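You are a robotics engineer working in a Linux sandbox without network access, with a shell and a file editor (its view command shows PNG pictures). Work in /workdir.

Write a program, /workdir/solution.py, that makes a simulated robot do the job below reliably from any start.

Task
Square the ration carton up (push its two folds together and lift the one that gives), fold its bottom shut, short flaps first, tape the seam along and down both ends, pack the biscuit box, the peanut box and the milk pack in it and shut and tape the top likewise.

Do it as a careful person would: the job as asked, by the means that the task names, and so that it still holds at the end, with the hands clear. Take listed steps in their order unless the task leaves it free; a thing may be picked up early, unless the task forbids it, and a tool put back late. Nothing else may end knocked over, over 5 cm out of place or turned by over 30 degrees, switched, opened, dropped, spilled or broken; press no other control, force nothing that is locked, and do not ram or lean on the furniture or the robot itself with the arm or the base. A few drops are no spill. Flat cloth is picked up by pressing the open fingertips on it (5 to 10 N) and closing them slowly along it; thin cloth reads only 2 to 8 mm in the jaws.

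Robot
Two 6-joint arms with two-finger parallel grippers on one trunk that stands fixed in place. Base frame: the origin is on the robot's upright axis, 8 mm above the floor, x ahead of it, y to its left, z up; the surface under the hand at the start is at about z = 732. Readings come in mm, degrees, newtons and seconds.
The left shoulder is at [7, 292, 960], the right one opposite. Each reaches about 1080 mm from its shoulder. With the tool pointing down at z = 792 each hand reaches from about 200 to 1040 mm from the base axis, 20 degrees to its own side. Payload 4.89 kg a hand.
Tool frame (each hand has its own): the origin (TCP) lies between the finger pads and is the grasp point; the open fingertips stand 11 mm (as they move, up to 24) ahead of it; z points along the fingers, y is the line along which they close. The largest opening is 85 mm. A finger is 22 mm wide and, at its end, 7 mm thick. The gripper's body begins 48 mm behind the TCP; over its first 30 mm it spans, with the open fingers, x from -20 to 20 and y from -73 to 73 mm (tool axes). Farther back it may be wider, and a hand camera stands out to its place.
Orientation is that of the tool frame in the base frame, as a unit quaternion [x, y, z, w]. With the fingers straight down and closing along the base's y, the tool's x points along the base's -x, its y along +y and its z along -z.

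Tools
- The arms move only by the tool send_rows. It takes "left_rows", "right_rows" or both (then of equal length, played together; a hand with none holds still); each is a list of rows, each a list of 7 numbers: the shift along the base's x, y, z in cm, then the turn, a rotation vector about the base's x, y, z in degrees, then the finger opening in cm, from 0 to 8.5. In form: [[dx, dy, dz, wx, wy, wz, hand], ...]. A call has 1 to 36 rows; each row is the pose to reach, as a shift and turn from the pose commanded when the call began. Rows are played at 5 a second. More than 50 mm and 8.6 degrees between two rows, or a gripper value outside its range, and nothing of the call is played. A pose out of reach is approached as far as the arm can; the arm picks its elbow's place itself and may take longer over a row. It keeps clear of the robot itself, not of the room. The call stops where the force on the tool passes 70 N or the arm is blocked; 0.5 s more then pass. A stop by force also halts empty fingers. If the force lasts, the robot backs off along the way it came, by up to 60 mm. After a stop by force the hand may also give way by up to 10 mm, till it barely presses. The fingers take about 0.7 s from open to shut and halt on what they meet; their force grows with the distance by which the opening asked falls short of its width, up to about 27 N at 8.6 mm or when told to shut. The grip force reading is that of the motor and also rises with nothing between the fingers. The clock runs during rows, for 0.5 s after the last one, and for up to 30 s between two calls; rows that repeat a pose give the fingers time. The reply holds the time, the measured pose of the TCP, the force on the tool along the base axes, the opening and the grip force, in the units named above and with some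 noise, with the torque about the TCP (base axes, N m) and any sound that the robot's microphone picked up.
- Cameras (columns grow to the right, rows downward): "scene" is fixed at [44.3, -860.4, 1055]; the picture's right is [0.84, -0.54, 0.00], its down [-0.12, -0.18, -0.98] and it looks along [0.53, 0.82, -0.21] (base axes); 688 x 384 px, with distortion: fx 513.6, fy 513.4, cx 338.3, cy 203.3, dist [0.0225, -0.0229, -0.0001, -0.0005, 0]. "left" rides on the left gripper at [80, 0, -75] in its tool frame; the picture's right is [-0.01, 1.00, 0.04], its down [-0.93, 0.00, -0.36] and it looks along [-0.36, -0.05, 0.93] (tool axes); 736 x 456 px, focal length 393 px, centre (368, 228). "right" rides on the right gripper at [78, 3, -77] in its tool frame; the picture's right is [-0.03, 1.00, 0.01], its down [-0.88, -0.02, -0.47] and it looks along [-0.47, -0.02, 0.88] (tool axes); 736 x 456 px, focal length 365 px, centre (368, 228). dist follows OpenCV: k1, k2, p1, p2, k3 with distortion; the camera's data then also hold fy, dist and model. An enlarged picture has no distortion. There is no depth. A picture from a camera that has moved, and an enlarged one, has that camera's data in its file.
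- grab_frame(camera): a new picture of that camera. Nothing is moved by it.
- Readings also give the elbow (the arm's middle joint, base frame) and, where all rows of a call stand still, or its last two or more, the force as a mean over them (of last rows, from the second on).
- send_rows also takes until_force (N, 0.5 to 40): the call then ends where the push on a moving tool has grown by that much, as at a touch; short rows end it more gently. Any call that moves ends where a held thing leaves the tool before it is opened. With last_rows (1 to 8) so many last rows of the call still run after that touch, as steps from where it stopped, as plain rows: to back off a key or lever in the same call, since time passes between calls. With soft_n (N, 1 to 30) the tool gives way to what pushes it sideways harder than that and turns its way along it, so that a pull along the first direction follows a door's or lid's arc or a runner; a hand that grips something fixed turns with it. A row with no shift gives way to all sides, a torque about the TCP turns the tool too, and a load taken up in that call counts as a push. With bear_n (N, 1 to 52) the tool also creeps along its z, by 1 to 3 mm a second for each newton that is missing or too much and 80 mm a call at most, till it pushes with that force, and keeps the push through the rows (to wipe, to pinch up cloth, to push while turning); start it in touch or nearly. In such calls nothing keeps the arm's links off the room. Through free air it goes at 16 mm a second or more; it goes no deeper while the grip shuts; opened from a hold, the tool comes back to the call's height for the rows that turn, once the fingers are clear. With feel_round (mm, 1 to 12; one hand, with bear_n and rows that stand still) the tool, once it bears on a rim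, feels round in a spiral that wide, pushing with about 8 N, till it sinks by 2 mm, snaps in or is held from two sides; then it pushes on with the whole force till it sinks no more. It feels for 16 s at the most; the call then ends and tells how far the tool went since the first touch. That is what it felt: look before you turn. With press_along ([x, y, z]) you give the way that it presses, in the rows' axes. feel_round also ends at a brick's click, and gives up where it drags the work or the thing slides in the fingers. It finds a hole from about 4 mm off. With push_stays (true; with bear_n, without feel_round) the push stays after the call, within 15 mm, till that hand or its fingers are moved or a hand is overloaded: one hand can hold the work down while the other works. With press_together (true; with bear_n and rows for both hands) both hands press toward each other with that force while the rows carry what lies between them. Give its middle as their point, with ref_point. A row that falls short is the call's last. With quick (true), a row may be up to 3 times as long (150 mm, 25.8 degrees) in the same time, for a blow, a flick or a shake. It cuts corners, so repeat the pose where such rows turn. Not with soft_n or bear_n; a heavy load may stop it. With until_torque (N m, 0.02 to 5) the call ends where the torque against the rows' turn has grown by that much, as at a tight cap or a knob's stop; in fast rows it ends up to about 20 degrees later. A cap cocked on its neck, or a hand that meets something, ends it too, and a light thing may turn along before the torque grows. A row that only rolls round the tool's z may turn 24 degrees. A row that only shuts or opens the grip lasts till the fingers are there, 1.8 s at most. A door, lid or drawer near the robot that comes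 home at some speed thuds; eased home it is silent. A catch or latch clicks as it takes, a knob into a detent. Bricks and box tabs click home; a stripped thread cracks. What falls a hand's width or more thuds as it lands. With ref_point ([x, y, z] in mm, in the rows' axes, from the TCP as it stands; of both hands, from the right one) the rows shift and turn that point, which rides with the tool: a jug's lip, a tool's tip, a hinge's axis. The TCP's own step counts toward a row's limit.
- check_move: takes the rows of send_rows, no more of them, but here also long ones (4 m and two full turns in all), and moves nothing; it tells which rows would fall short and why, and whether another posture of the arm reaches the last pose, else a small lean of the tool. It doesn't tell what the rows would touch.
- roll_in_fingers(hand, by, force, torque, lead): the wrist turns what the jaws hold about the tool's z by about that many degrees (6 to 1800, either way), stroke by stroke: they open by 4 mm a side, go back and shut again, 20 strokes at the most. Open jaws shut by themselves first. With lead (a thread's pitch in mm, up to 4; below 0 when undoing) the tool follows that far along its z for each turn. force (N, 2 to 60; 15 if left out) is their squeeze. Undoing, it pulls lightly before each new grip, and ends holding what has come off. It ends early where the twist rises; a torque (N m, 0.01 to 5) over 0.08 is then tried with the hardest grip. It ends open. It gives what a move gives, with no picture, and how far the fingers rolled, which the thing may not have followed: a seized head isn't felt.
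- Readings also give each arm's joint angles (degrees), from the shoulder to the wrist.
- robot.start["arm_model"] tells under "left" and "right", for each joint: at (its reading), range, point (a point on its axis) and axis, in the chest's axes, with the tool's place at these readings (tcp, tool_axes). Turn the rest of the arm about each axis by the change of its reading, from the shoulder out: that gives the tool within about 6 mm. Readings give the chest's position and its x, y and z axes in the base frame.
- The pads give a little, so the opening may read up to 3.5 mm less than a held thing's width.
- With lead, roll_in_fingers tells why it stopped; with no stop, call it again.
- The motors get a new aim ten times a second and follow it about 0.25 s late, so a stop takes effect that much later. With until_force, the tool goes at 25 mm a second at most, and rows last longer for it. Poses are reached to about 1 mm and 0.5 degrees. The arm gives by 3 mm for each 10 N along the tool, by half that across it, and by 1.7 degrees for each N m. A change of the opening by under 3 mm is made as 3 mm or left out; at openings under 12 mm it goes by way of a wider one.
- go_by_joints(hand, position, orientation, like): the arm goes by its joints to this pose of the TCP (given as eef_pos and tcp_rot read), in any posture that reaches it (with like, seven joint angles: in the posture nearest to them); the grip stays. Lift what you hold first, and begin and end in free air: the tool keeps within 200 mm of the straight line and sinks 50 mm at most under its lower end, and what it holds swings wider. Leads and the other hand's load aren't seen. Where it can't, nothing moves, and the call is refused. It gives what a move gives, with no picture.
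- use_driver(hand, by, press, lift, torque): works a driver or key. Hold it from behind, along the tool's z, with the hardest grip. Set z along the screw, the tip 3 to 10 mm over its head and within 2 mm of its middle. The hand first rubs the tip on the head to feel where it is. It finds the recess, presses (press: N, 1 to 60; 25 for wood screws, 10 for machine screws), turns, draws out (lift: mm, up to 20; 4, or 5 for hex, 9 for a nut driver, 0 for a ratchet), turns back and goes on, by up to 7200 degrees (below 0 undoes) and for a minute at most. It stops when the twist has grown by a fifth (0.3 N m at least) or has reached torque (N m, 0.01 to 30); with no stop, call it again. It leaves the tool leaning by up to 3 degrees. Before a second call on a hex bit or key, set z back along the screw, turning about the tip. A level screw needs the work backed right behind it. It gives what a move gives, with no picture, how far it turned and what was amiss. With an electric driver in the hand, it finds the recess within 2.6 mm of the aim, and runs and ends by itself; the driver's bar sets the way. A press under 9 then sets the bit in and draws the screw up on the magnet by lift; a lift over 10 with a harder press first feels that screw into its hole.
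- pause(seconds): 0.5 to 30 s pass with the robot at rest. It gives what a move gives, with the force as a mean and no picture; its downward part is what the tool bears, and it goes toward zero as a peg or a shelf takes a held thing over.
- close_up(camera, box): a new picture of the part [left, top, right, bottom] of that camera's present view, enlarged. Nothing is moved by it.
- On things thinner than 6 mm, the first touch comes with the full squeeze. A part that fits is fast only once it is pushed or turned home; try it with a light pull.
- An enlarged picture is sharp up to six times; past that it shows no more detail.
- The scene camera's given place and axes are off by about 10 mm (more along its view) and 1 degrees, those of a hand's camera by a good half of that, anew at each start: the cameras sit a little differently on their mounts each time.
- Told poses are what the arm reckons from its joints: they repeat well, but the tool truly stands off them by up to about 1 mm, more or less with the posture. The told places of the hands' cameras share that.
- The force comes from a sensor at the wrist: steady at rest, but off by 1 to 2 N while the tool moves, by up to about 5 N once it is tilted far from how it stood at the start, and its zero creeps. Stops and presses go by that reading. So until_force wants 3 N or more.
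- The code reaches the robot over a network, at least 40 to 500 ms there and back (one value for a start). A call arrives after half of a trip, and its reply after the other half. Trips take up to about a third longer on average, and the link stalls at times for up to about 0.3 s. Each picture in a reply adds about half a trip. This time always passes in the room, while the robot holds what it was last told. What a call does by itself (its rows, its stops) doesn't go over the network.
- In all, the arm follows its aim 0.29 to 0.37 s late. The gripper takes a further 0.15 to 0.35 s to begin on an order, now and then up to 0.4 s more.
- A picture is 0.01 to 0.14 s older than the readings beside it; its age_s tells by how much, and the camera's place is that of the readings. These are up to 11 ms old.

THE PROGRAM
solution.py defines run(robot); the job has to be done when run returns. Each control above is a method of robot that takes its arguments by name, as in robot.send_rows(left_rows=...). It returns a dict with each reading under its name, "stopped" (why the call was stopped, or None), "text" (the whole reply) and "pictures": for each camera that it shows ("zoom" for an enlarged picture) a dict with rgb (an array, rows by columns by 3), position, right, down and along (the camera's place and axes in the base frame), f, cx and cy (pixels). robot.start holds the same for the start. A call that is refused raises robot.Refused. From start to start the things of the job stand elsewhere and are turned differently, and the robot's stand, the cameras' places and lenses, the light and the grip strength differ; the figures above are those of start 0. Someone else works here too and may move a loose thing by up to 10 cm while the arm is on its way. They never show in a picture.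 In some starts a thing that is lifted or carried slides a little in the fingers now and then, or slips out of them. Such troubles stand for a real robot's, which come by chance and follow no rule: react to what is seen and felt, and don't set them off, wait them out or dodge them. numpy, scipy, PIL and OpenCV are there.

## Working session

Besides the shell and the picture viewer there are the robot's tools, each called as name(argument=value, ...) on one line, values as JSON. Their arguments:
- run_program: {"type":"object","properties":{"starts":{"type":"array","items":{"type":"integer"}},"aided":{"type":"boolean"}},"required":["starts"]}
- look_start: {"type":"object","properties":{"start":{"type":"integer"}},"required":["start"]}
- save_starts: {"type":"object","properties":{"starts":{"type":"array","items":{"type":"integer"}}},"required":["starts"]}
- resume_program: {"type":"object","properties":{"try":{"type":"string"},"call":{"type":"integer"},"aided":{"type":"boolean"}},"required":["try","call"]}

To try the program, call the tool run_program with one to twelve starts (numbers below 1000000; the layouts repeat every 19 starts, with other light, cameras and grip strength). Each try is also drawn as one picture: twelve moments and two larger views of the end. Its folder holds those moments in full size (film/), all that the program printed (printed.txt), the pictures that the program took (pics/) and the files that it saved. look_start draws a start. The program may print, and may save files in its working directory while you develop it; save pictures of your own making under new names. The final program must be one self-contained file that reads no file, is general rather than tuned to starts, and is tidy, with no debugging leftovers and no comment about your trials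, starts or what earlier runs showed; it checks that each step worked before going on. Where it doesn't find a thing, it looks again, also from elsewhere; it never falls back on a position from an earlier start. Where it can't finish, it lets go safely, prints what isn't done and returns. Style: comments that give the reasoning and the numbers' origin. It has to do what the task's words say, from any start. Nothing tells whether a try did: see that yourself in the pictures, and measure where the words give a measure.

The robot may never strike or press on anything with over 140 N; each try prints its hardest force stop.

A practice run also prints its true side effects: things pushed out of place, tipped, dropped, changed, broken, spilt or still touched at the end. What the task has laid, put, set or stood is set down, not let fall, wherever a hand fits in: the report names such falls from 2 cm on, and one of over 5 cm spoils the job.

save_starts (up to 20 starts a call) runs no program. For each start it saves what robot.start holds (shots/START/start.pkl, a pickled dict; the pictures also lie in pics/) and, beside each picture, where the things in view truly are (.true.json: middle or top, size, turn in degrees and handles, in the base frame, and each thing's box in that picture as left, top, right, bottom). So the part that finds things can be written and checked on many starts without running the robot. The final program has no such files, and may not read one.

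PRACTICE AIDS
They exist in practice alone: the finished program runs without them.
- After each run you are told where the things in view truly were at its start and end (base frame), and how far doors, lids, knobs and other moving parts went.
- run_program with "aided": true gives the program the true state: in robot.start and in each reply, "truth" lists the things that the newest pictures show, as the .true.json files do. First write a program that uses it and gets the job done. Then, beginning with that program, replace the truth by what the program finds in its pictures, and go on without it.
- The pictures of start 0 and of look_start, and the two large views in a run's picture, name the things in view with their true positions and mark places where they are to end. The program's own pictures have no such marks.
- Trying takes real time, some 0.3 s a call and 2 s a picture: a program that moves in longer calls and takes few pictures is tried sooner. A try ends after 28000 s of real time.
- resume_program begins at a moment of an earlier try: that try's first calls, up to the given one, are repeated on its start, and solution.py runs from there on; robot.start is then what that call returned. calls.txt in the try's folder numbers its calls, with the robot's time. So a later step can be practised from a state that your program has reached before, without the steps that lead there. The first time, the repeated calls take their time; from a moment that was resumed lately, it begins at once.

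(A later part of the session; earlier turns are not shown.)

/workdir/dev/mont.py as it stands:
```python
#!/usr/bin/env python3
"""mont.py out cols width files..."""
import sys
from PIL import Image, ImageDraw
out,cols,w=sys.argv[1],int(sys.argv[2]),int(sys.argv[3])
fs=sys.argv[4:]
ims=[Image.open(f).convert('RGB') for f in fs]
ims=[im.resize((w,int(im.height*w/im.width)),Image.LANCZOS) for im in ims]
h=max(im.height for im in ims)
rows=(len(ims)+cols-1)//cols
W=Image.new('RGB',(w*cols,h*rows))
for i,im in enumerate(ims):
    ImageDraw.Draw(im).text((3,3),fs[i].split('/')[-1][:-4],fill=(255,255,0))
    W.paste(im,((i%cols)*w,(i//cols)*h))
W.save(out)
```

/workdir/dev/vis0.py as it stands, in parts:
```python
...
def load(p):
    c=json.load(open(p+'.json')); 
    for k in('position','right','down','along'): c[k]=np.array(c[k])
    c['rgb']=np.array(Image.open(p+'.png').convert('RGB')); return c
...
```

View /workdir/start0/pics/000_scene.png

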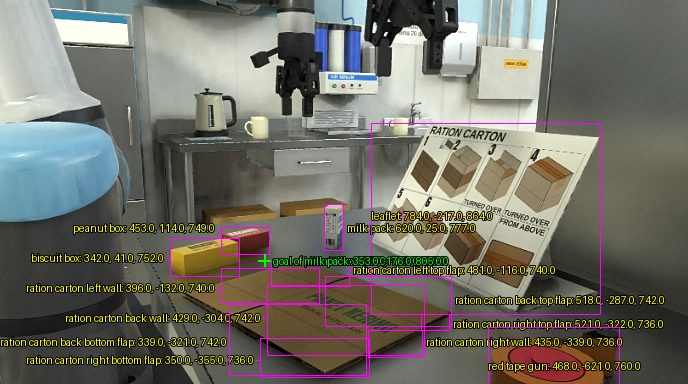

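```bash
cd /workdir && for f in e9 e10 e13 e17 e18 e19; do echo "## $f"; cat dev/$f.py; done; sed -n 1,93p dev/lib0.py | cut -c1-220
```

```text
## e9
def main(b):
    c=b.T['ration carton']; a=c['yaw']; u=np.array([cosd(a),sind(a),0]); v=np.cross(Z,u)
    o=np.array(c['centre']); o[2]=c['foot_top_z'][0]+0.3
    P=lambda x,y,z:o+x*u+y*v+z*Z
    def edge(p,r,w=0): return (np.asarray(p)-r.apply([-11,0,24 if w==0 else 11]),r,w)
    RR=lambda t:rot_zx(-Z*cosd(t)-u*sind(t),u); RL=lambda t:rot_zx(-Z*cosd(t)+u*sind(t),-u)
    def rep(tag): b.pic('scene'); b.say(tag)
    def run2(W,**k): b.go(left=[w[0] for w in W],right=[w[1] for w in W],**k)
    rR=RR(15); rL=RL(6)
    b.go(left=[edge(P(-115,0,150),rL),edge(P(-115,0,20),rL)],right=[edge(P(260,0,150),rR),edge(P(260,0,20),rR)])
    b.go(left=[edge(P(-112,0,3),rL),edge(P(-106,0,3),rL)],right=[edge(P(252,0,9),rR),edge(P(246,0,9),rR)],v=50)
    b.go(left=edge(P(-105+9,0,3),rL),right=edge(P(245-9,0,9),rR),v=15); b.say()
    def both(th,pre=None):
        if pre is None: pre=np.interp(th,[5,10,20,30,50,90],[9,7,4,2,0,-1])
        tl=np.interp(th,[55,88],[6,27]); be=max(np.degrees((22*sind(tl)-2.3)/210),th-88)
        B=P(105,0,3.3); A=B+210*(-u*cosd(be)+Z*sind(be)); C=B+140*(u*cosd(th-be)+Z*sind(th-be)); d=unit(C-A)
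        return edge(A+pre*d,RL(tl)),edge(C-pre*d,RR(np.interp(th,[45,85],[15,30])))
    run2([both(t) for t in (5,10,20,30,40,50,60,70,80,90,100,110,120,130,135)],v=80,hold=2); b.say('135')
    b.pause(10)
    run2([both(t) for t in (125,115,105,95,88)]+[(edge(P(-118,0,12),RL(27)),edge(P(125,0,150),RR(30))),(edge(P(-135,0,30),RL(30)),edge(P(165,0,150),RR(30)))],v=80); rep('rel')
    def sq(ang,gap,h):
        r=about(u,-ang); n0=about(u,45); c=P(0,0,h)
        return edge(c-u*(108.5+gap),r*n0*RL(35),85),edge(c+u*(108.5+gap),r*n0*RR(35),85)
    run2([sq(0,50,73.5)]); run2([sq(0,-4,73.5)],v=60); rep('squeeze')
    run2([sq(0,-4,120),sq(20,-4,150),sq(45,-4,160),sq(70,-4,160),sq(90,-4,140)],v=150); rep('turned')
    run2([sq(90,-4,126.5)],v=40); b.say('down')
    run2([sq(90,5,126.5),sq(90,30,126.5)],v=60); rep('stand')
    def sf(al,r=55):
        t=np.interp(al,[0,90],[15,15]); x=106.75-r*sind(al)+1.75*cosd(al); z=178+r*cosd(al)+1.75*sind(al)
        z+=max(0,22*sind(al+t-90))
        return edge(P(-x,0,z),RL(t)),edge(P(x,0,z),RR(t))
    run2([sq(70,40,200),sf(-20)])
    for m in (90,110,130):
        run2([sf(a) for a in range(0,m+1,10)],v=60,hold=2,**({} if m==90 else dict(until_force=12))); rep('sf %d'%m)
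        run2([sf(a) for a in range(min(m,100),-1,-20)],v=100); rep('rel')
## e10
def main(b):
    b.pic('scene')
    c=(np.array(b.T['left wall']['centre'])+b.T['right wall']['centre'])/2; u=unit((np.array(b.T['right wall']['centre'])-b.T['left wall']['centre'])*[1,1,0]); v=np.cross(Z,u)
    o=c.copy(); o[2]=737.3
    P=lambda x,y,z:o+x*u+y*v+z*Z
    def edge(p,r,w=0): return (np.asarray(p)-r.apply([-11,0,24 if w==0 else 11]),r,w)
    RR=lambda t:rot_zx(-Z*cosd(t)-u*sind(t),u); RL=lambda t:rot_zx(-Z*cosd(t)+u*sind(t),-u)
    def rep(tag): b.pic('scene'); b.say(tag)
    def run2(W,**k): b.go(left=[w[0] for w in W],right=[w[1] for w in W],**k)
    def sf(al,r=55):
        t=np.interp(al,[0,90],[15,15]); x=106.75-r*sind(al)+1.75*cosd(al); z=178+r*cosd(al)+1.75*sind(al)
        z+=max(0,22*sind(al+t-90))
        return edge(P(-x,0,z),RL(t)),edge(P(x,0,z),RR(t))
    for T in (10,25):
        run2([sf(a) for a in range(60,131,10)],v=60,hold=2); b.say(); b.pause(T); rep('sf')
        run2([sf(a) for a in range(100,39,-20)],v=100); rep('rel')
    b.pause(20); rep('later')
    # near long flap: right hand holds a short flap's hinge down, left folds
    rr=RR(0)
    rn=lambda t:rot_zx(-Z*cosd(t)+v*sind(t),-v)
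    def lf(al,r=55):
        t=np.interp(al,[0,70],[15,0]); x=71.75-r*sind(al)+1.75*cosd(al); z=182+r*cosd(al)+1.75*sind(al)
        return edge(P(-45,-x,z),rn(t)),edge(P(45,x,z),about(Z,180)*rn(t))
    rR=about(Z,90)*RR(15)
    def lf(al,r=50):
        t=20; x=71.75-r*sind(al)+1.75*cosd(al); z=182+r*cosd(al)+1.75*sind(al)+max(0,22*sind(al+t-90))
        return edge(P(0,-x,z),rn(t)),edge(P(0,x,z),about(Z,180)*rn(t))
    up=lambda w,d:(w[0]+d*Z,w[1],w[2])
    run2([(up(b.cmd['left'],70),up(b.cmd['right'],70))])
    l,r=lf(-25)
    rows=lambda h,w:[[*map(float,(w[0]-b.cmd[h][0])/10),*map(float,(w[1]*b.cmd[h][1].inv()).as_rotvec(degrees=True)),0]]
    print(b.take(b.r.check_move(left_rows=rows('left',up(l,60)),right_rows=rows('right',up(r,60)))))
    b.go(left=(up(l,60)[0]-100*u-60*v,l[1]))
    b.go(right=up(r,60)); b.go(left=[(up(l,60)[0]-60*v,),up(l,60)]); rep('above')
    run2([lf(-25)]+[lf(a) for a in range(0,91,10)],v=60,hold=3); rep('lf')
    b.pause(30); rep('30s')
    run2([lf(a) for a in (80,60,40,20)],v=100); rep('rel')
## e13
def frame(b):
    b.pic('scene')
    l,r=np.array(b.T['left wall']['centre']),np.array(b.T['right wall']['centre'])
    u=unit((r-l)*[1,1,0]); o=(l+r)/2; o[2]=737.3
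    return o,u,np.cross(Z,u)
def edge(p,r,w=0): return (np.asarray(p)-r.apply([-11,0,24 if w==0 else 11]),r,w)
up=lambda w,d:(w[0]+d*Z,w[1],w[2])
def main(b):
    o,u,v=frame(b); b.say('start'); print(b.T['leaflet'],o)
    P=lambda x,y,z:o+x*u+y*v+z*Z
    def rep(tag): b.pic('scene'); b.say(tag)
    def run2(W,**k): b.go(left=[w[0] for w in W],right=[w[1] for w in W],**k)
    run2([(up(b.cmd['left'],70),up(b.cmd['right'],70))])
    b.go(right=(np.array([600,-520,1050.]),))
    def pin(a,z,w): r=about(Z,a); return (o+r.apply(-71.75*v)+z*Z,r*rot_zx(-Z,u),w)
    b.go(left=[(P(-100,-60,310),rot_zx(-Z,-v),50),pin(0,310,50),pin(0,250,50)]); b.go(left=pin(0,250,0),hold=4); rep('pinched %s'%b.last['left_gripper_width'])
    b.go(left=[pin(-a,250,0) for a in range(10,91,10)],v=100,hold=2); rep('yawed')
    b.go(left=pin(-90,250,40),hold=3); b.go(left=pin(-90,310,40))
    o,u,v=frame(b); print(o,u)   # u toward robot, v to the right
    RR=lambda t:rot_zx(-Z*cosd(t)-v*sind(t),v); RL=lambda t:rot_zx(-Z*cosd(t)+v*sind(t),-v)
    def lf(al,r=50):
        t=20; x=71.75-r*sind(al)+1.75*cosd(al); z=182+r*cosd(al)+1.75*sind(al)+max(0,22*sind(al+t-110))
        return edge(P(0,-x,z),RL(t)),edge(P(0,x,z),RR(t))
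    run2([[up(w,70) for w in lf(-25)],lf(-25)])
    for m in (30,60,80,86,90):
        run2([lf(a) for a in (m-6,m)],v=60,hold=3); rep('lf %d'%m)
    b.pause(10); b.say()
    run2([lf(a) for a in (80,60,40,20)],v=100); rep('rel')
    l,r=lf(20); run2([(up(l,50),(r[0]+50*Z+150*v,))])
    hr=rot_zx(-Z*cosd(30)-u*sind(30),u)
    b.go(left=[edge(P(70,0,260),hr,85)]); b.go(left=edge(P(70,0,195),hr,85),v=60); rep('hold')
    b.go(left=edge(P(70,0,170),hr,85),v=20,until_force=15); rep('hold'); print(b.pos('left')+hr.apply([-11,0,11])-o)
## e17
def edge(p,r,w=0,x=-11): return (np.asarray(p)-r.apply([x,0,24 if w==0 else 11]),r,w)
def main(b):
    sc=b.pic('scene')
    o=np.array([666.7,-224.7,737.3]); u=unit([-213,8,0]); v=np.cross(Z,u)
    P=lambda x,y,z:o+x*u+y*v+z*Z
    hr=rot_zx(-Z*cosd(30)-u*sind(30),u)
    b.cmd['left']=list(edge(P(85,0,179)-[1.2,2,0],hr,85,11)); g=dict(yaw=-25,centre=[660.,-577,0]); G=about(Z,g['yaw']); go=np.array(g['centre']); go[2]=o[2]
    tau=38; gr=rot_zy([sind(tau),0,-cosd(tau)],[0,1,0]); gp=np.array([-62,-16.5,31.]); roller=np.array([141,-50,28.])
    r0=G*gr; p0=go+G.apply(gp)
    b.go(right=[(p0+120*Z,r0,50),(p0+50*Z,)])
    b.go(right=(p0,),v=40); b.say('at'); b.go(right=(None,None,0),hold=4); b.say('grip %s'%b.last['right_gripper_width']); zoom_at(b,'scene',sc,p0,2)
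    def gun(p,el,d=u):
        gx=-(d*cosd(el)+Z*sind(el)); gz=np.cross(Z,d); Gr=rot_zx(gz,gx)
        return (p+Gr.apply(gp-roller),Gr*gr,0)
    b.go(right=[(p0+200*Z,),gun(P(-100,200,230),80),gun(P(-100,0,215),80),gun(P(-100,0,202),80)],hold=4); F0=b.F('right')
    def rep(t,pic=True,at=P(-20,0,185)):
        if pic: zoom_at(b,'scene',sc,at,3)
        print(b.n,t,'dF',f1(b.F('right')-F0),'FL',f1(b.F('left')))
    z=199
    def top(s,f,el=80):
        nonlocal z
        for i in range(7):
            b.go(right=gun(P(s,0,z),el),v=30,hold=3); e=f-(b.F('right')-F0)[2]
            if abs(e)<0.4: break
            z-=0.35*e if e<f-0.4 else 1
        rep('top %d z %.1f'%(s,z),0)
    top(-100,1); top(-65,1); rep('')
    top(-65,2.2); top(-30,2.2); rep('')
    top(-30,5); top(-10,5); rep('')
    r2=rot_zx(-Z*cosd(45)+v*sind(45),-v)
    b.go(left=edge(P(85,0,240),hr,85,11),v=60); b.pic('scene'); b.say('left off')
    b.go(left=[edge(P(85,0,240),hr,85,11),edge(P(60,-120,260),r2,85,11),edge(P(-60,-120,260),r2,85,11)])
    b.go(right=[gun(P(-10,0,z+6),80),gun(P(30,0,z+6),80)],v=30,hold=3); rep('hover')
    top(30,5); top(60,5); rep('')
    b.go(left=edge(P(-60,-50,200),r2,85,11)); b.go(left=edge(P(-60,-50,173),r2,85,11),v=30)
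    for dz in (10,20,30,45,60): b.go(right=gun(P(60,0,z+dz),80),v=40,hold=2); rep('up %d'%dz,0)
    b.go(right=[gun(P(140,0,220),50),gun(P(135,0,140),48)],hold=3); F0=b.F('right'); at=P(108,0,140)
    for s in (120,116,112): b.go(right=gun(P(s,0,140),48),v=30,hold=3); rep('wall %d'%s,s==112,at)
    b.go(right=gun(P(112,0,165),48),v=30,hold=3); rep('reverse',1,at)
    b.go(right=gun(P(112,0,90),48),v=30,hold=3); rep('down',1,at)
    b.go(right=[gun(P(135,0,90),50),gun(P(140,0,250),70)],v=100,hold=3); rep('away',1,at)
## e18
def edge(p,r,w=0,x=-11): return (np.asarray(p)-r.apply([x,0,24 if w==0 else 11]),r,w)
def main(b):
    sc=b.pic('scene')
    o=np.array([666.7,-224.7-8,737.3]); u=unit([-213,8,0]); v=np.cross(Z,u)
    P=lambda x,y,z:o+x*u+y*v+z*Z
    hr=rot_zx(-Z*cosd(30)-u*sind(30),u)
    tau=45; gr=rot_zy([sind(tau),0,-cosd(tau)],[0,1,0]); gp=np.array([-72,-16,39.]); roller=np.array([141,-50,28.])
    def gun(p,el,d=u):
        gx=-(d*cosd(el)+Z*sind(el)); gz=np.cross(Z,d); Gr=rot_zx(gz,gx)
        return (p+Gr.apply(gp-roller),Gr*gr,0)
    def rol(): p=b.pos('right')+(b.rot('right')*gr.inv()).apply(roller-gp)-o; return f1([p@u,p@v,p[2]])
    b.go(right=[gun(P(-140,0,220),80),gun(P(-90,0,215),80),gun(P(-90,0,201),80)],hold=4); F0=b.F('right'); b.pic('left')
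    def rep(t,pic=True,at=P(-20,0,185)):
        if pic: zoom_at(b,'scene',sc,at,3)
        print(b.n,t,rol(),'dF',f1(b.F('right')-F0),'FL',f1(b.F('left')))
    def top(s,f,el=80):
        b.go(right=gun(P(s,0,rol()[2]),el),v=30,hold=8,bear_n=f,press_along=[0,0,-1]); rep('top %d %d'%(s,f),0); b.pause(0.5); rep('after',0); b.sync('right')
    top(-90,1); top(-60,1); top(-60,2.5); top(-30,2.5); rep('')
    top(-30,6); top(0,6); rep('')
    top(0,12); top(15,12); rep('')
    top(-50,6); rep('back')
    for dz in (5,10,20,30,45,60): b.go(right=gun(P(-50,0,197+dz),80),v=40,hold=2); rep('up %d'%dz,dz==60)
## e19
def edge(p,r,w=0,x=-11): return (np.asarray(p)-r.apply([x,0,24 if w==0 else 11]),r,w)
def main(b):
    sc=b.pic('scene')
    o=np.array([666.7,-224.7-8,737.3]); u=unit([-213,8,0]); v=np.cross(Z,u)
    P=lambda x,y,z:o+x*u+y*v+z*Z
    hr=rot_zx(-Z*cosd(30)-u*sind(30),u); r2=rot_zx(-Z*cosd(45)+v*sind(45),-v)
    tau=45; gr=rot_zy([sind(tau),0,-cosd(tau)],[0,1,0]); gp=np.array([-72,-16,39.]); roller=np.array([141,-50,28.])
    def gun(p,el,d=u):
        gx=-(d*cosd(el)+Z*sind(el)); gz=np.cross(Z,d); Gr=rot_zx(gz,gx)
        return (p+Gr.apply(gp-roller),Gr*gr,0)
    def rol(): p=b.pos('right')+(b.rot('right')*gr.inv()).apply(roller-gp)-o; return f1([p@u,p@v,p[2]])
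    F0=b.F('right')
    def rep(t,pic=True,at=P(100,0,165)):
        if pic: zoom_at(b,'scene',sc,at,3)
        print(b.n,t,rol(),'dF',f1(b.F('right')-F0),'FL',f1(b.F('left')),b.last['right_gripper_width'])
    b.go(right=gun(P(-50,0,198),80),v=60)
    b.go(right=gun(P(0,0,197),80),v=50,hold=3,bear_n=5,press_along=[0,0,-1]); rep('0',0); b.sync('right')
    b.go(left=edge(P(85,-8,240),hr,85,11),v=60)
    b.go(left=[edge(P(85,-8,240),hr,85,11),edge(P(60,-128,260),r2,85,11),edge(P(-40,-128,260),r2,85,11)])
    b.go(right=[gun(P(0,0,197),80),gun(P(100,0,197),60)],v=50,hold=3,bear_n=5,press_along=[0,0,-1]); rep('100',0); b.sync('right')
    b.go(left=edge(P(-40,-58,200),r2,85,11)); b.go(left=edge(P(-40,-58,173),r2,85,11),v=30)
    for a in (0,30,60,90): b.go(right=gun(P(107.5+10.5*sind(a),0,184+11*cosd(a)),60-a/6),v=40,hold=3); rep('c %d'%a,a==90)
    for z in (170,150,130):
        b.go(right=gun(P(rol()[0],0,z),45),v=30,hold=5,bear_n=4,press_along=f1(-u)); rep('z %d'%z,z==130); b.sync('right')
    for e in (50,55,60,65,70):
        b.go(right=gun(P(122+(e-50)*0.5,0,130),e),v=60,hold=3); rep('el %d'%e,e==70)
    b.go(right=gun(P(160,0,130),70),v=60,hold=3); rep('off',0)
    b.go(right=gun(P(160,0,250),70),v=100,hold=3); rep('up')
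import numpy as np, pickle, time
from scipy.spatial.transform import Rotation as R
Z=np.array([0,0,1.])
def unit(v):
    v=np.asarray(v,float); return v/np.linalg.norm(v)
def rot_zx(z,x):
    z=unit(z); x=np.asarray(x,float); x=unit(x-z*(x@z)); return R.from_matrix(np.array([x,np.cross(z,x),z]).T)
def rot_zy(z,y):
    z=unit(z); y=np.asarray(y,float); y=unit(y-z*(y@z)); return R.from_matrix(np.array([np.cross(y,z),y,z]).T)
def about(ax,deg): return R.from_rotvec(unit(ax)*deg,degrees=True)
def cosd(a): return np.cos(np.radians(a))
def sind(a): return np.sin(np.radians(a))
DOWN=R.from_quat([0,1,0,0])
def f1(v): return np.round(np.asarray(v,float),1).tolist()
class Bot:
    def __init__(s,robot):
        s.r=robot; s.last=robot.start; s.n=0; s.T={}; s.log=[]
        s.cmd={h:[s.pos(h),s.rot(h),min(85,s.last[h+'_gripper_width'])] for h in('left','right')}
        for h in s.cmd:
            if s.last[h+'_gripper_force']>8: s.cmd[h][2]=0
        s.take(robot.start,count=False)
    def take(s,r,count=True):
        s.n+=count
        if 'left_eef_pos' in r: s.last=r
        for t in r.get('truth') or []: s.T[t['name'].replace('ration carton ','')]=dict(t,n=s.n)
        s.log.append({k:v for k,v in r.items() if k not in('pictures',)})
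        return r
    def save(s): pickle.dump(s.log,open('log.pkl','wb'))
    def pos(s,h): return np.array(s.last[h+'_eef_pos'],float)
    def rot(s,h): return R.from_quat(s.last[h+'_tcp_rot'])
    def F(s,h): return np.array(s.last[h+'_ft_force'],float)
    def pic(s,c): return s.take(s.r.grab_frame(camera=c))['pictures'][c]
    def zoom(s,c,box): return s.take(s.r.close_up(camera=c,box=[int(b) for b in box]))['pictures']['zoom']
    def pause(s,t): return s.take(s.r.pause(seconds=t))
    def sync(s,h): s.cmd[h][0]=s.pos(h); s.cmd[h][1]=s.rot(h)
    def go(s,left=None,right=None,v=200,w=38,hold=0,**kw):
        """left/right: list of (pos,rot,width) (None entries keep); equal length if both"""
        W={h:(x if isinstance(x,list) else [x]) for h,x in(('left',left),('right',right)) if x is not None}
        cur={h:list(s.cmd[h]) for h in W}; path={h:[] for h in W}
        for i in range(max(len(x) for x in W.values())):
            n=1; tg={}
            for h in W:
                q=list(W[h][min(i,len(W[h])-1)])+[None]*3
                tg[h]=[cur[h][k] if q[k] is None else q[k] for k in range(3)]
                tg[h][0]=np.array(tg[h][0],float)
                n=max(n,int(np.ceil(np.linalg.norm(tg[h][0]-cur[h][0])/(v/5)-1e-6)),int(np.ceil(np.degrees((tg[h][1]*cur[h][1].inv()).magnitude())/(w/5)-1e-6)))
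            for h in W:
                rv=(tg[h][1]*cur[h][1].inv()).as_rotvec()
                for k in range(1,n+1):
                    path[h].append([cur[h][0]+(tg[h][0]-cur[h][0])*k/n,R.from_rotvec(rv*k/n)*cur[h][1],tg[h][2]])
                cur[h]=tg[h]
        for h in W: path[h]+=[path[h][-1]]*hold
        N=len(next(iter(path.values())))
        for a in range(0,N,36):
            rows={h+'_rows':[[*map(float,(p-s.cmd[h][0])/10),*map(float,(r*s.cmd[h][1].inv()).as_rotvec(degrees=True)),g/10] for p,r,g in path[h][a:a+36]] for h in W}
            r=s.take(s.r.send_rows(**rows,**kw))
            for h in W: s.cmd[h]=list(path[h][min(a+35,N-1)])
            extra=[l for l in r['text'].split('\n') if not l.startswith(('clock','left_','right_','chest','left joints','right joints'))]
            if extra: print('   call',s.n,extra)
            if r['stopped'] and 'held thing left' in r['text']:
                old={h:list(s.cmd[h]) for h in s.cmd}
                for h in s.cmd: s.sync(h)
                return s.go(**{h:tuple(old[h]) for h in old},v=v,w=w)
            if r['stopped']:
                for h in W: s.sync(h)
                if 'until_force' not in kw: raise Abort()
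                return r
            for h in W:
                e=np.linalg.norm(s.pos(h)-s.cmd[h][0]); ea=np.degrees((s.rot(h)*s.cmd[h][1].inv()).magnitude())
                if e>15 or ea>8:
                    print('   call',s.n,h,'OFF by',round(e),round(ea)); raise Abort()
        return r
    def ang(s):
        g=lambda n:('%d%s'%(s.T[n]['now'],'' if s.T[n]['n']==s.n else '?')) if n in s.T else '-'
        c=s.T.get('ration carton',{})
        return 'W '+g('right wall')+' B(l,r,f,b) '+' '.join(g(x+' bottom flap') for x in('left','right','front','back'))+' T '+' '.join(g(x+' top flap') for x in('left','right','front','back'))+' C %s y%s t%s'%([int(x) f
    def say(s,tag=''):
        print(s.n,tag,'t%.0f'%s.last['clock'],'FL',f1(s.F('left')),'FR',f1(s.F('right')),s.ang())
def tip(p,rot,w=0,d=24): return (np.asarray(p,float)-rot.apply([0,0,d]),rot,w)
def project(c,p):
    d=np.asarray(p,float)-c['position']; z=d@c['along']
    return np.array([c['cx']+c['f']*(d@c['right'])/z,c['cy']+c['f']*(d@c['down'])/z])
def zoom_at(b,cam,c,p,k=5):
    x,y=project(c,p); H,W=c['rgb'].shape[:2]; w,h=W/k/2,H/k/2
    x=np.clip(x,w,W-w-1); y=np.clip(y,h,H-h-1)
    return b.zoom(cam,[x-w,y-h,x+w,y+h])

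class Abort(Exception): pass
def run(robot):
    t0=time.time(); b=Bot(robot)
    try: main(b)
    except Abort: print('ABORT'); b.pic('scene'); b.say()
    b.save(); print('real',round(time.time()-t0))
```

```bash
cd /workdir && ls runs | tail -20; cat dev/tplan.py; tail -5 runs/027_start0/log.txt; head -c 600 runs/027_start0/calls.txt; echo; tail -3 runs/027_start0/calls.txt; tail -5 runs/023*/calls.txt
```

```text
018_start9
019_start9
020_start9
021_start9
022_start9
023_start9
026_start1
026_start10
026_start18
026_start5
026_start6
026_start7
026_start8
026_start9
027_start0
027_start12
027_start16
027_start3
027_start5
027_start8
import sys,time,pickle
exec(''.join(open('/workdir/src/'+f).read() for f in('a_geo.py','b_paths.py','c_plan.py')))
TR=pickle.load(open('/workdir/dev/truths.pkl','rb'))
def scene(s):
    T=TR[s]; z=T['ration carton']['foot_top_z'][0]
    P=lambda k,d=0:place(*T[k]['centre'][:2],z,T[k]['yaw']+d)
    flat=P('ration carton'); gun=P('red tape gun'); leaf=P('leaflet',90)@shift(-96.5)
    goods={k:Block(P(k),T[k]['size']) for k in('biscuit box','peanut box','milk pack')}
    pts=np.concatenate([Block(flat@FLAT_MIDDLE,FLAT_SIZE).corners(),gun_blocks(gun)[0].corners(),apply(leaf,[[0,-210,0],[0,210,0]])]+[g.corners() for g in goods.values()])
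    return Bench(z,pts),flat,gun,leaf,goods
if __name__=='__main__':
  for s in map(int,sys.argv[1:]):
    bench,flat,gun,leaf,goods=scene(s); blocks=gun_blocks(gun)+leaflet_blocks(leaf)+list(goods.values())
    f=lambda F:'(%d,%d,%d)'%(F[0,3],F[1,3],yaw_of(F))
    t=time.time(); w,A,ways=plan_erecting(bench,flat,1,blocks); print(s,f(flat),'A %.0f'%w,f(A),'%.0fs'%(time.time()-t),end=' ')
    t=time.time(); w,B,ways,sl=plan_work(bench,A,gun,np.array([g.pose[:3,3]+10*Z for g in goods.values()]),blocks); print('B %.0f'%w,f(B),sl,'%.0fs'%(time.time()-t),end=' ')
    st={**closing_steps(),**taping_steps(sl)}; print({k:round(r) for k,v in st.items() if (r:=v.best(B,blocks)[0])<16},end=' ')
    cb=[Block(B,(2*END,2*SIDE,184)),Block(B@shift(z=135),(2*END,2*SIDE+100,30))]
    print('pick',[round(plan_packing(g.pose,g.size,e,B,cb+[b for b in blocks if b is not g])[0]) for g,e in zip(goods.values(),(1,-1,0))],flush=True)
78 t121 locate/search FL[-0.6, -0.3, 0.2] FR[0.2, 0.2, -0.3] w 0.0 0.0  
80 t124 locate/search FL[-1.1, -1.0, 0.2] FR[-0.1, 0.1, 0.0] w 0.0 0.0  
82 t127 locate/search FL[0.8, -0.2, -0.4] FR[0.2, -0.2, 0.2] w 0.0 0.0  
83 # spot <lambda>/find (611 34 732.5 18.0) 0.53
83 # find <lambda>/locate (622 22 732.5 134.8) [31.5 38.4 91.2] 0.91
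1 2.4 s send_rows
2 4.7 s send_rows
3 4.9 s grab_frame
4 5.1 s grab_frame
5 8.3 s send_rows
6 8.5 s grab_frame
7 8.7 s grab_frame
8 12.4 s send_rows
9 12.5 s grab_frame
10 12.7 s grab_frame
11 16.6 s send_rows
12 16.7 s grab_frame
13 16.9 s grab_frame
14 20.6 s send_rows
15 20.7 s grab_frame
16 20.9 s grab_frame
17 26.0 s send_rows
18 26.2 s grab_frame
19 26.4 s grab_frame
20 31.1 s send_rows
21 31.2 s grab_frame
22 34.8 s send_rows
23 34.9 s grab_frame
24 37.5 s send_rows
25 37.6 s grab_frame
26 40.9 s send_rows
27 41.0 s grab_frame
28 44.5 s send_rows
29 44.6 s grab_frame
30 47.2 s send_rows
81 124.6 s grab_frame
82 127.1 s send_rows
83 127.2 s grab_frame
134 313.5 s send_rows
135 313.6 s close_up
136 315.8 s send_rows
137 318.4 s send_rows
138 318.5 s close_up
```

```bash
cd /workdir && python3 -c "
import pickle
L=pickle.load(open('runs/023_start9/log.pkl','rb'))
for r in L[2:5]:
    print({k:v for k,v in r.items() if k not in('truth','text','arm_model') and not k.startswith('left') and not k.startswith('chest')}); print([l for l in r['text'].split('\n') if not l.startswith(('left_','right_','chest'))])
"; cut -c1-330 runs/023_start9/printed.txt | head -60; grep -v call runs/011_start9/printed.txt | cut -c1-250
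```

```text
{'stopped': None, 'clock': 269.1, 'right_eef_pos': [712.0, -245.0, 1151.4], 'right_tcp_rot': [0.642, 0.66, 0.33, -0.206], 'right_ft_force': [0.5, 0.0, -6.1], 'right_ft_torque': [0.12, 0.25, 0.05], 'right_gripper_width': 22.0, 'right_gripper_force': 32.9, 'right_joint angles': [-12.1, 15.3, 0.0, 82.1, 97.5, 44.2, 76.4], 'right_elbow': [171.1, -437.1, 1369.9], "right joints allow a turn about the tool's z of": [100.0, -250.0]}
['clock: 269.1', "right joints allow a turn about the tool's z of: [100.0, -250.0]"]
{'stopped': None, 'clock': 271.8, 'right_eef_pos': [662.0, -244.7, 1150.0], 'right_tcp_rot': [0.64, 0.661, 0.335, -0.203], 'right_ft_force': [1.6, 0.1, 1.3], 'right_mean force': [1.32, -0.03, 1.26], 'right_ft_torque': [0.23, 0.04, 0.07], 'right_gripper_width': 22.0, 'right_gripper_force': 33.0, 'right_joint angles': [-13.2, 8.2, 0.0, 91.0, 98.7, 43.9, 74.8], 'right_elbow': [121.0, -427.2, 1381.0], "right joints allow a turn about the tool's z of": [100.0, -250.0], 'heard': 'rip'}
['clock: 271.8', "right joints allow a turn about the tool's z of: [100.0, -250.0]", 'heard: rip']
{'stopped': 'stopped in row 4 (left hand): the held thing left the tool; the commanded pose is now the measured one', 'clock': 274.1, 'right_eef_pos': [662.4, -244.8, 1150.0], 'right_tcp_rot': [0.641, 0.661, 0.332, -0.204], 'right_ft_force': [0.7, 0.1, -4.8], 'right_ft_torque': [0.17, 0.21, 0.05], 'right_gripper_width': 22.0, 'right_gripper_force': 32.6, 'right_joint angles': [-13.2, 8.3, 0.0, 90.7, 98.3, 44.1, 74.9], 'right_elbow': [121.0, -427.2, 1381.0], 'stopped in row 4 (left hand)': 'the held thing left the tool; the commanded pose is now the measured one'}
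['clock: 274.1', "left joints allow a turn about the tool's z of: [210.0, -130.0]", 'stopped in row 4 (left hand): the held thing left the tool; the commanded pose is now the measured one']
   call 3 ['heard: rip']
3 0 [-1.4, 0.6, 197.1] dF [1.1, 0.4, 7.3] FL [-4.2, -0.4, 13.9] 22.0
   call 4 ['stopped in row 4 (left hand): the held thing left the tool; the commanded pose is now the measured one']
   call 7 ['heard: rip, rip, rip']
7 100 [98.2, 0.2, 197.0] dF [-1.0, 0.4, 6.7] FL [-0.2, 1.6, 0.0] 22.0
10 c 0 [104.6, -0.9, 195.7] dF [0.5, -0.2, 7.9] FL [-0.5, 1.0, 18.3] 22.0
11 c 30 [115.9, -1.2, 189.6] dF [-1.1, 0.2, 1.3] FL [-0.9, 0.9, 18.1] 22.0
12 c 60 [120.8, -1.5, 184.4] dF [-0.8, 0.6, 0.0] FL [-0.7, 1.2, 18.4] 22.0
14 c 90 [121.6, -0.9, 179.9] dF [-1.9, 0.8, -0.2] FL [-0.4, 1.0, 18.2] 22.0
15 z 170 [121.0, -0.8, 165.7] dF [-2.9, 0.6, -0.5] FL [-0.4, 1.2, 18.2] 22.0
   call 16 ['heard: rip']
16 z 150 [120.4, -0.5, 148.7] dF [-4.8, 1.0, 0.0] FL [-0.3, 0.9, 18.1] 22.0
   call 17 ['heard: rip']
18 z 130 [120.1, -0.3, 129.3] dF [-5.7, 1.0, 0.0] FL [-0.1, 0.9, 18.2] 22.0
   call 19 ['heard: snap']
19 el 50 [121.3, 0.2, 130.1] dF [-4.4, 0.6, -0.7] FL [-0.8, 0.5, 18.8] 22.4
20 el 55 [123.3, 0.6, 130.6] dF [-4.9, 0.4, 0.4] FL [-0.5, 0.7, 18.9] 22.4
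21 el 60 [126.7, 1.8, 132.0] dF [-8.1, 0.7, 3.6] FL [0.3, 0.3, 18.4] 22.4
22 el 65 [130.5, 1.9, 132.8] dF [-10.8, 0.7, 8.6] FL [0.7, 0.2, 18.5] 22.4
24 el 70 [133.3, 1.1, 134.6] dF [-11.8, 0.8, 13.5] FL [1.3, -0.5, 18.0] 22.8
25 off [154.4, 0.6, 130.6] dF [-0.1, 0.1, 0.1] FL [-0.4, 0.6, 19.0] 22.0
27 up [154.0, 0.8, 251.5] dF [-0.6, 0.1, -0.5] FL [-0.3, 0.8, 18.9] 22.0
real 70
3  t7 FL [0.1, 21.7, 2.6] FR [-0.3, -23.3, 0.1] W 2 B(l,r,f,b) 0 0 0 0? T 0 0 0 0 C [665, -227, 739] y-91.0 t0
4 135 t15 FL [0.2, 3.0, 0.3] FR [-0.2, -2.8, -1.2] W 135 B(l,r,f,b) 0 0 0 0 T 0 0 0 0 C [663, -258, 817] y-91.0 t48
7 rel t30 FL [0.7, 1.5, 0.3] FR [-0.1, -0.1, -0.6] W 88 B(l,r,f,b) 0 0 0 0 T 0 0 0 0 C [664, -228, 739] y-91.0 t0
10 squeeze t34 FL [-0.7, 13.8, -0.4] FR [0.3, -11.3, -1.7] W 90 B(l,r,f,b) 0 0? 0 0 T 0 0 0 0 C [664, -227, 739] y-91.0 t0
12 turned t38 FL [2.7, 12.2, -0.7] FR [0.5, -12.9, -1.9] W 89 B(l,r,f,b) 0 0 0 0 T 0 0 0 0 C [593, -225, 878] y-91.0 t90
13 down t40 FL [3.0, 12.5, 0.3] FR [0.6, -12.5, 1.2] W 89 B(l,r,f,b) 0 0 0 0 T 0 0 0 0 C [593, -225, 864] y-91.0 t90
15 stand t41 FL [2.8, 1.2, -0.2] FR [0.6, -1.6, -1.4] W 89 B(l,r,f,b) 0 0 0 0 T 0 0 0 0 C [593, -226, 864] y-91.0 t90
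18 sf 90 t48 FL [-0.3, 3.4, 5.6] FR [1.0, -3.3, 4.4] W 89 B(l,r,f,b) 85 85 0 0 T 0 0 0 0 C [593, -225, 864] y-91.0 t90
20 rel t50 FL [0.0, 0.3, 0.4] FR [0.2, -0.7, -0.3] W 89 B(l,r,f,b) 43 43 0 0 T 0 0 0 0 C [593, -225, 864] y-91.0 t90
22 sf 110 t55 FL [-0.2, -1.7, 5.2] FR [-0.2, 0.9, 4.7] W 89 B(l,r,f,b) 105 108 0 0 T 0 0 0 0 C [593, -225, 864] y-90.0 t90
24 rel t58 FL [0.2, 0.3, 0.6] FR [0.1, -0.1, -0.6] W 89 B(l,r,f,b) 55 56 0 0 T 0 0 0 0 C [593, -225, 864] y-90.0 t90
26 sf 130 t64 FL [-0.3, -4.6, 4.0] FR [1.4, 4.4, 1.8] W 89 B(l,r,f,b) 134 136 0 0 T 0 0 0 0 C [592, -225, 864] y-90.0 t90
28 rel t66 FL [0.1, 0.4, 0.0] FR [-0.2, -0.3, -0.5] W 89 B(l,r,f,b) 71 72 0 0 T 0 0 0 0 C [592, -225, 864] y-90.0 t90
real 96
```

```bash
cd /workdir && cat dev/tmap.py; python3 -c "
import pickle
TR=pickle.load(open('dev/truths.pkl','rb'))
for s in range(19):
    T=TR[s]; print(s,' '.join('%s(%d,%d,%d)'%(k[:4],*T[k]['centre'][:2],T[k]['yaw']) for k in ('ration carton','red tape gun','leaflet','biscuit box','peanut box','milk pack')))
print(TR[0]['milk pack'],TR[0]['biscuit box'],TR[0]['peanut box'])
"
```

```text
import sys
args=sys.argv[1:]; sys.argv=sys.argv[:1]
exec(open('/workdir/dev/tplan.py').read())
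from PIL import Image
ims=[]
for s in map(int,args):
    bench,flat,gun,leaf,goods=scene(s); blocks=gun_blocks(gun)+leaflet_blocks(leaf)+list(goods.values())
    im=np.full((420,460,3),255,np.uint8); px=lambda P:np.c_[(380-P[:,1])*0.4,(1250-P[:,0])*0.4].astype(np.int32)
    def poly(P,c): cv2.polylines(im,[cv2.convexHull(px(P))],True,c,1,cv2.LINE_AA)
    for b in blocks: poly(b.corners(),(200,0,0))
    poly(Block(flat@FLAT_MIDDLE,FLAT_SIZE).corners(),(150,100,0))
    w,A,ways,order=plan_erecting(bench,flat,blocks); poly(Block(A@FLAT_MIDDLE,FLAT_SIZE).corners(),(0,160,0))
    st=erecting_steps(order); print(s,{k:(round(v.best(A,blocks)[0]),round(v.best(A,[])[0])) for k,v in st.items()})
    cv2.putText(im,str(s),(5,20),0,0.7,(0,0,0)); ims.append(im)
ims+=[ims[0]*0]*(-len(ims)%3)
Image.fromarray(np.vstack([np.hstack(ims[i:i+3]) for i in range(0,len(ims),3)])).save('/workdir/dev/m.png')
0 rati(402,-167,-79) red (468,-621,32) leaf(784,-218,-95) bisc(342,40,13) pean(453,114,12) milk(620,25,42)
1 rati(738,-180,-101) red (700,-557,31) leaf(1015,-182,-85) bisc(773,168,63) pean(739,0,74) milk(610,94,-119)
2 rati(646,-164,-23) red (649,-475,-25) leaf(1011,-176,-100) bisc(537,94,79) pean(704,208,-176) milk(670,80,-14)
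3 rati(454,-103,-116) red (544,-523,-11) leaf(772,-84,-87) bisc(398,207,-48) pean(505,220,44) milk(429,64,29)
4 rati(665,-163,-117) red (657,-584,63) leaf(990,-264,-92) bisc(578,8,9) pean(635,165,126) milk(809,79,66)
5 rati(781,-180,-98) red (941,-572,67) leaf(1119,-128,-76) bisc(741,51,26) pean(741,138,30) milk(588,160,-180)
6 rati(741,-181,-106) red (803,-585,48) leaf(1096,-215,-80) bisc(849,151,-143) pean(710,22,-140) milk(733,185,35)
7 rati(699,-213,-121) red (870,-551,74) leaf(1037,-98,-76) bisc(608,204,-91) pean(828,-49,-117) milk(709,-28,4)
8 rati(331,-156,-62) red (538,-613,19) leaf(729,-161,-72) bisc(295,42,102) pean(484,-13,70) milk(392,218,155)
9 rati(664,-227,-91) red (660,-577,-25) leaf(1052,-378,-100) bisc(840,89,-165) pean(834,228,133) milk(739,8,-100)
10 rati(795,-145,-55) red (1196,-324,69) leaf(1165,22,-50) bisc(776,142,-137) pean(643,93,66) milk(814,63,-16)
11 rati(456,-147,-78) red (529,-539,34) leaf(797,-205,-80) bisc(401,203,-81) pean(333,54,-35) milk(440,66,-97)
12 rati(509,-122,-131) red (417,-499,14) leaf(760,-280,-94) bisc(447,98,138) pean(590,196,-171) milk(530,24,-23)
13 rati(467,-33,-78) red (558,-414,52) leaf(837,-31,-82) bisc(319,208,-51) pean(518,230,138) milk(405,137,-30)
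14 rati(406,-149,-90) red (497,-602,-54) leaf(774,-97,-102) bisc(404,81,180) pean(384,188,-155) milk(528,101,40)
15 rati(643,-154,-92) red (627,-614,1) leaf(923,-281,-83) bisc(739,184,7) pean(756,61,-12) milk(866,105,177)
16 rati(501,-210,-113) red (621,-595,-27) leaf(776,-167,-88) bisc(307,-36,111) pean(377,222,44) milk(424,64,-26)
17 rati(356,-122,-103) red (516,-553,-27) leaf(779,-215,-104) bisc(571,226,-110) pean(406,87,162) milk(559,4,-70)
18 rati(635,-167,-94) red (588,-596,-16) leaf(991,-316,-100) bisc(585,118,-30) pean(751,172,2) milk(832,-67,-40)
{'name': 'milk pack', 'centre': [620.0, 25.0, 777.0], 'size': [39.0, 31.0, 91.0], 'yaw': 42.0, 'tilt': 0, 'foot_top_z': [731.0, 822.0], 'box': [338, 169, 385, 236]} {'name': 'biscuit box', 'centre': [342.0, 40.0, 752.0], 'size': [118.0, 47.0, 41.0], 'yaw': 13.0, 'tilt': 0, 'foot_top_z': [731.0, 773.0]} {'name': 'peanut box', 'centre': [453.0, 114.0, 749.0], 'size': [88.0, 52.0, 35.0], 'yaw': 12.0, 'tilt': 0, 'foot_top_z': [731.0, 767.0], 'box': [400, 0, 472, 80]}
```

```bash
cd /workdir && ls runs/022_start9/pics runs/023_start9/pics; python3 dev/mont.py dev/m.png 2 700 $(ls runs/022_start9/pics/*left.png | tail -1) $(ls runs/022_start9/pics/*zoom.png | head -1) $(ls runs/023_start9/pics/*zoom.png | tail -2)
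```

```text
runs/022_start9/pics:
107_zoom.json
107_zoom.png
108_scene.json
108_scene.png
110_left.json
110_left.png
120_zoom.json
120_zoom.png
126_zoom.json
126_zoom.png
132_zoom.json
132_zoom.png
135_zoom.json
135_zoom.png
143_zoom.json
143_zoom.png

runs/023_start9/pics:
145_zoom.json
145_zoom.png
146_scene.json
146_scene.png
160_zoom.json
160_zoom.png
165_zoom.json
165_zoom.png
171_zoom.json
171_zoom.png
175_zoom.json
175_zoom.png
```

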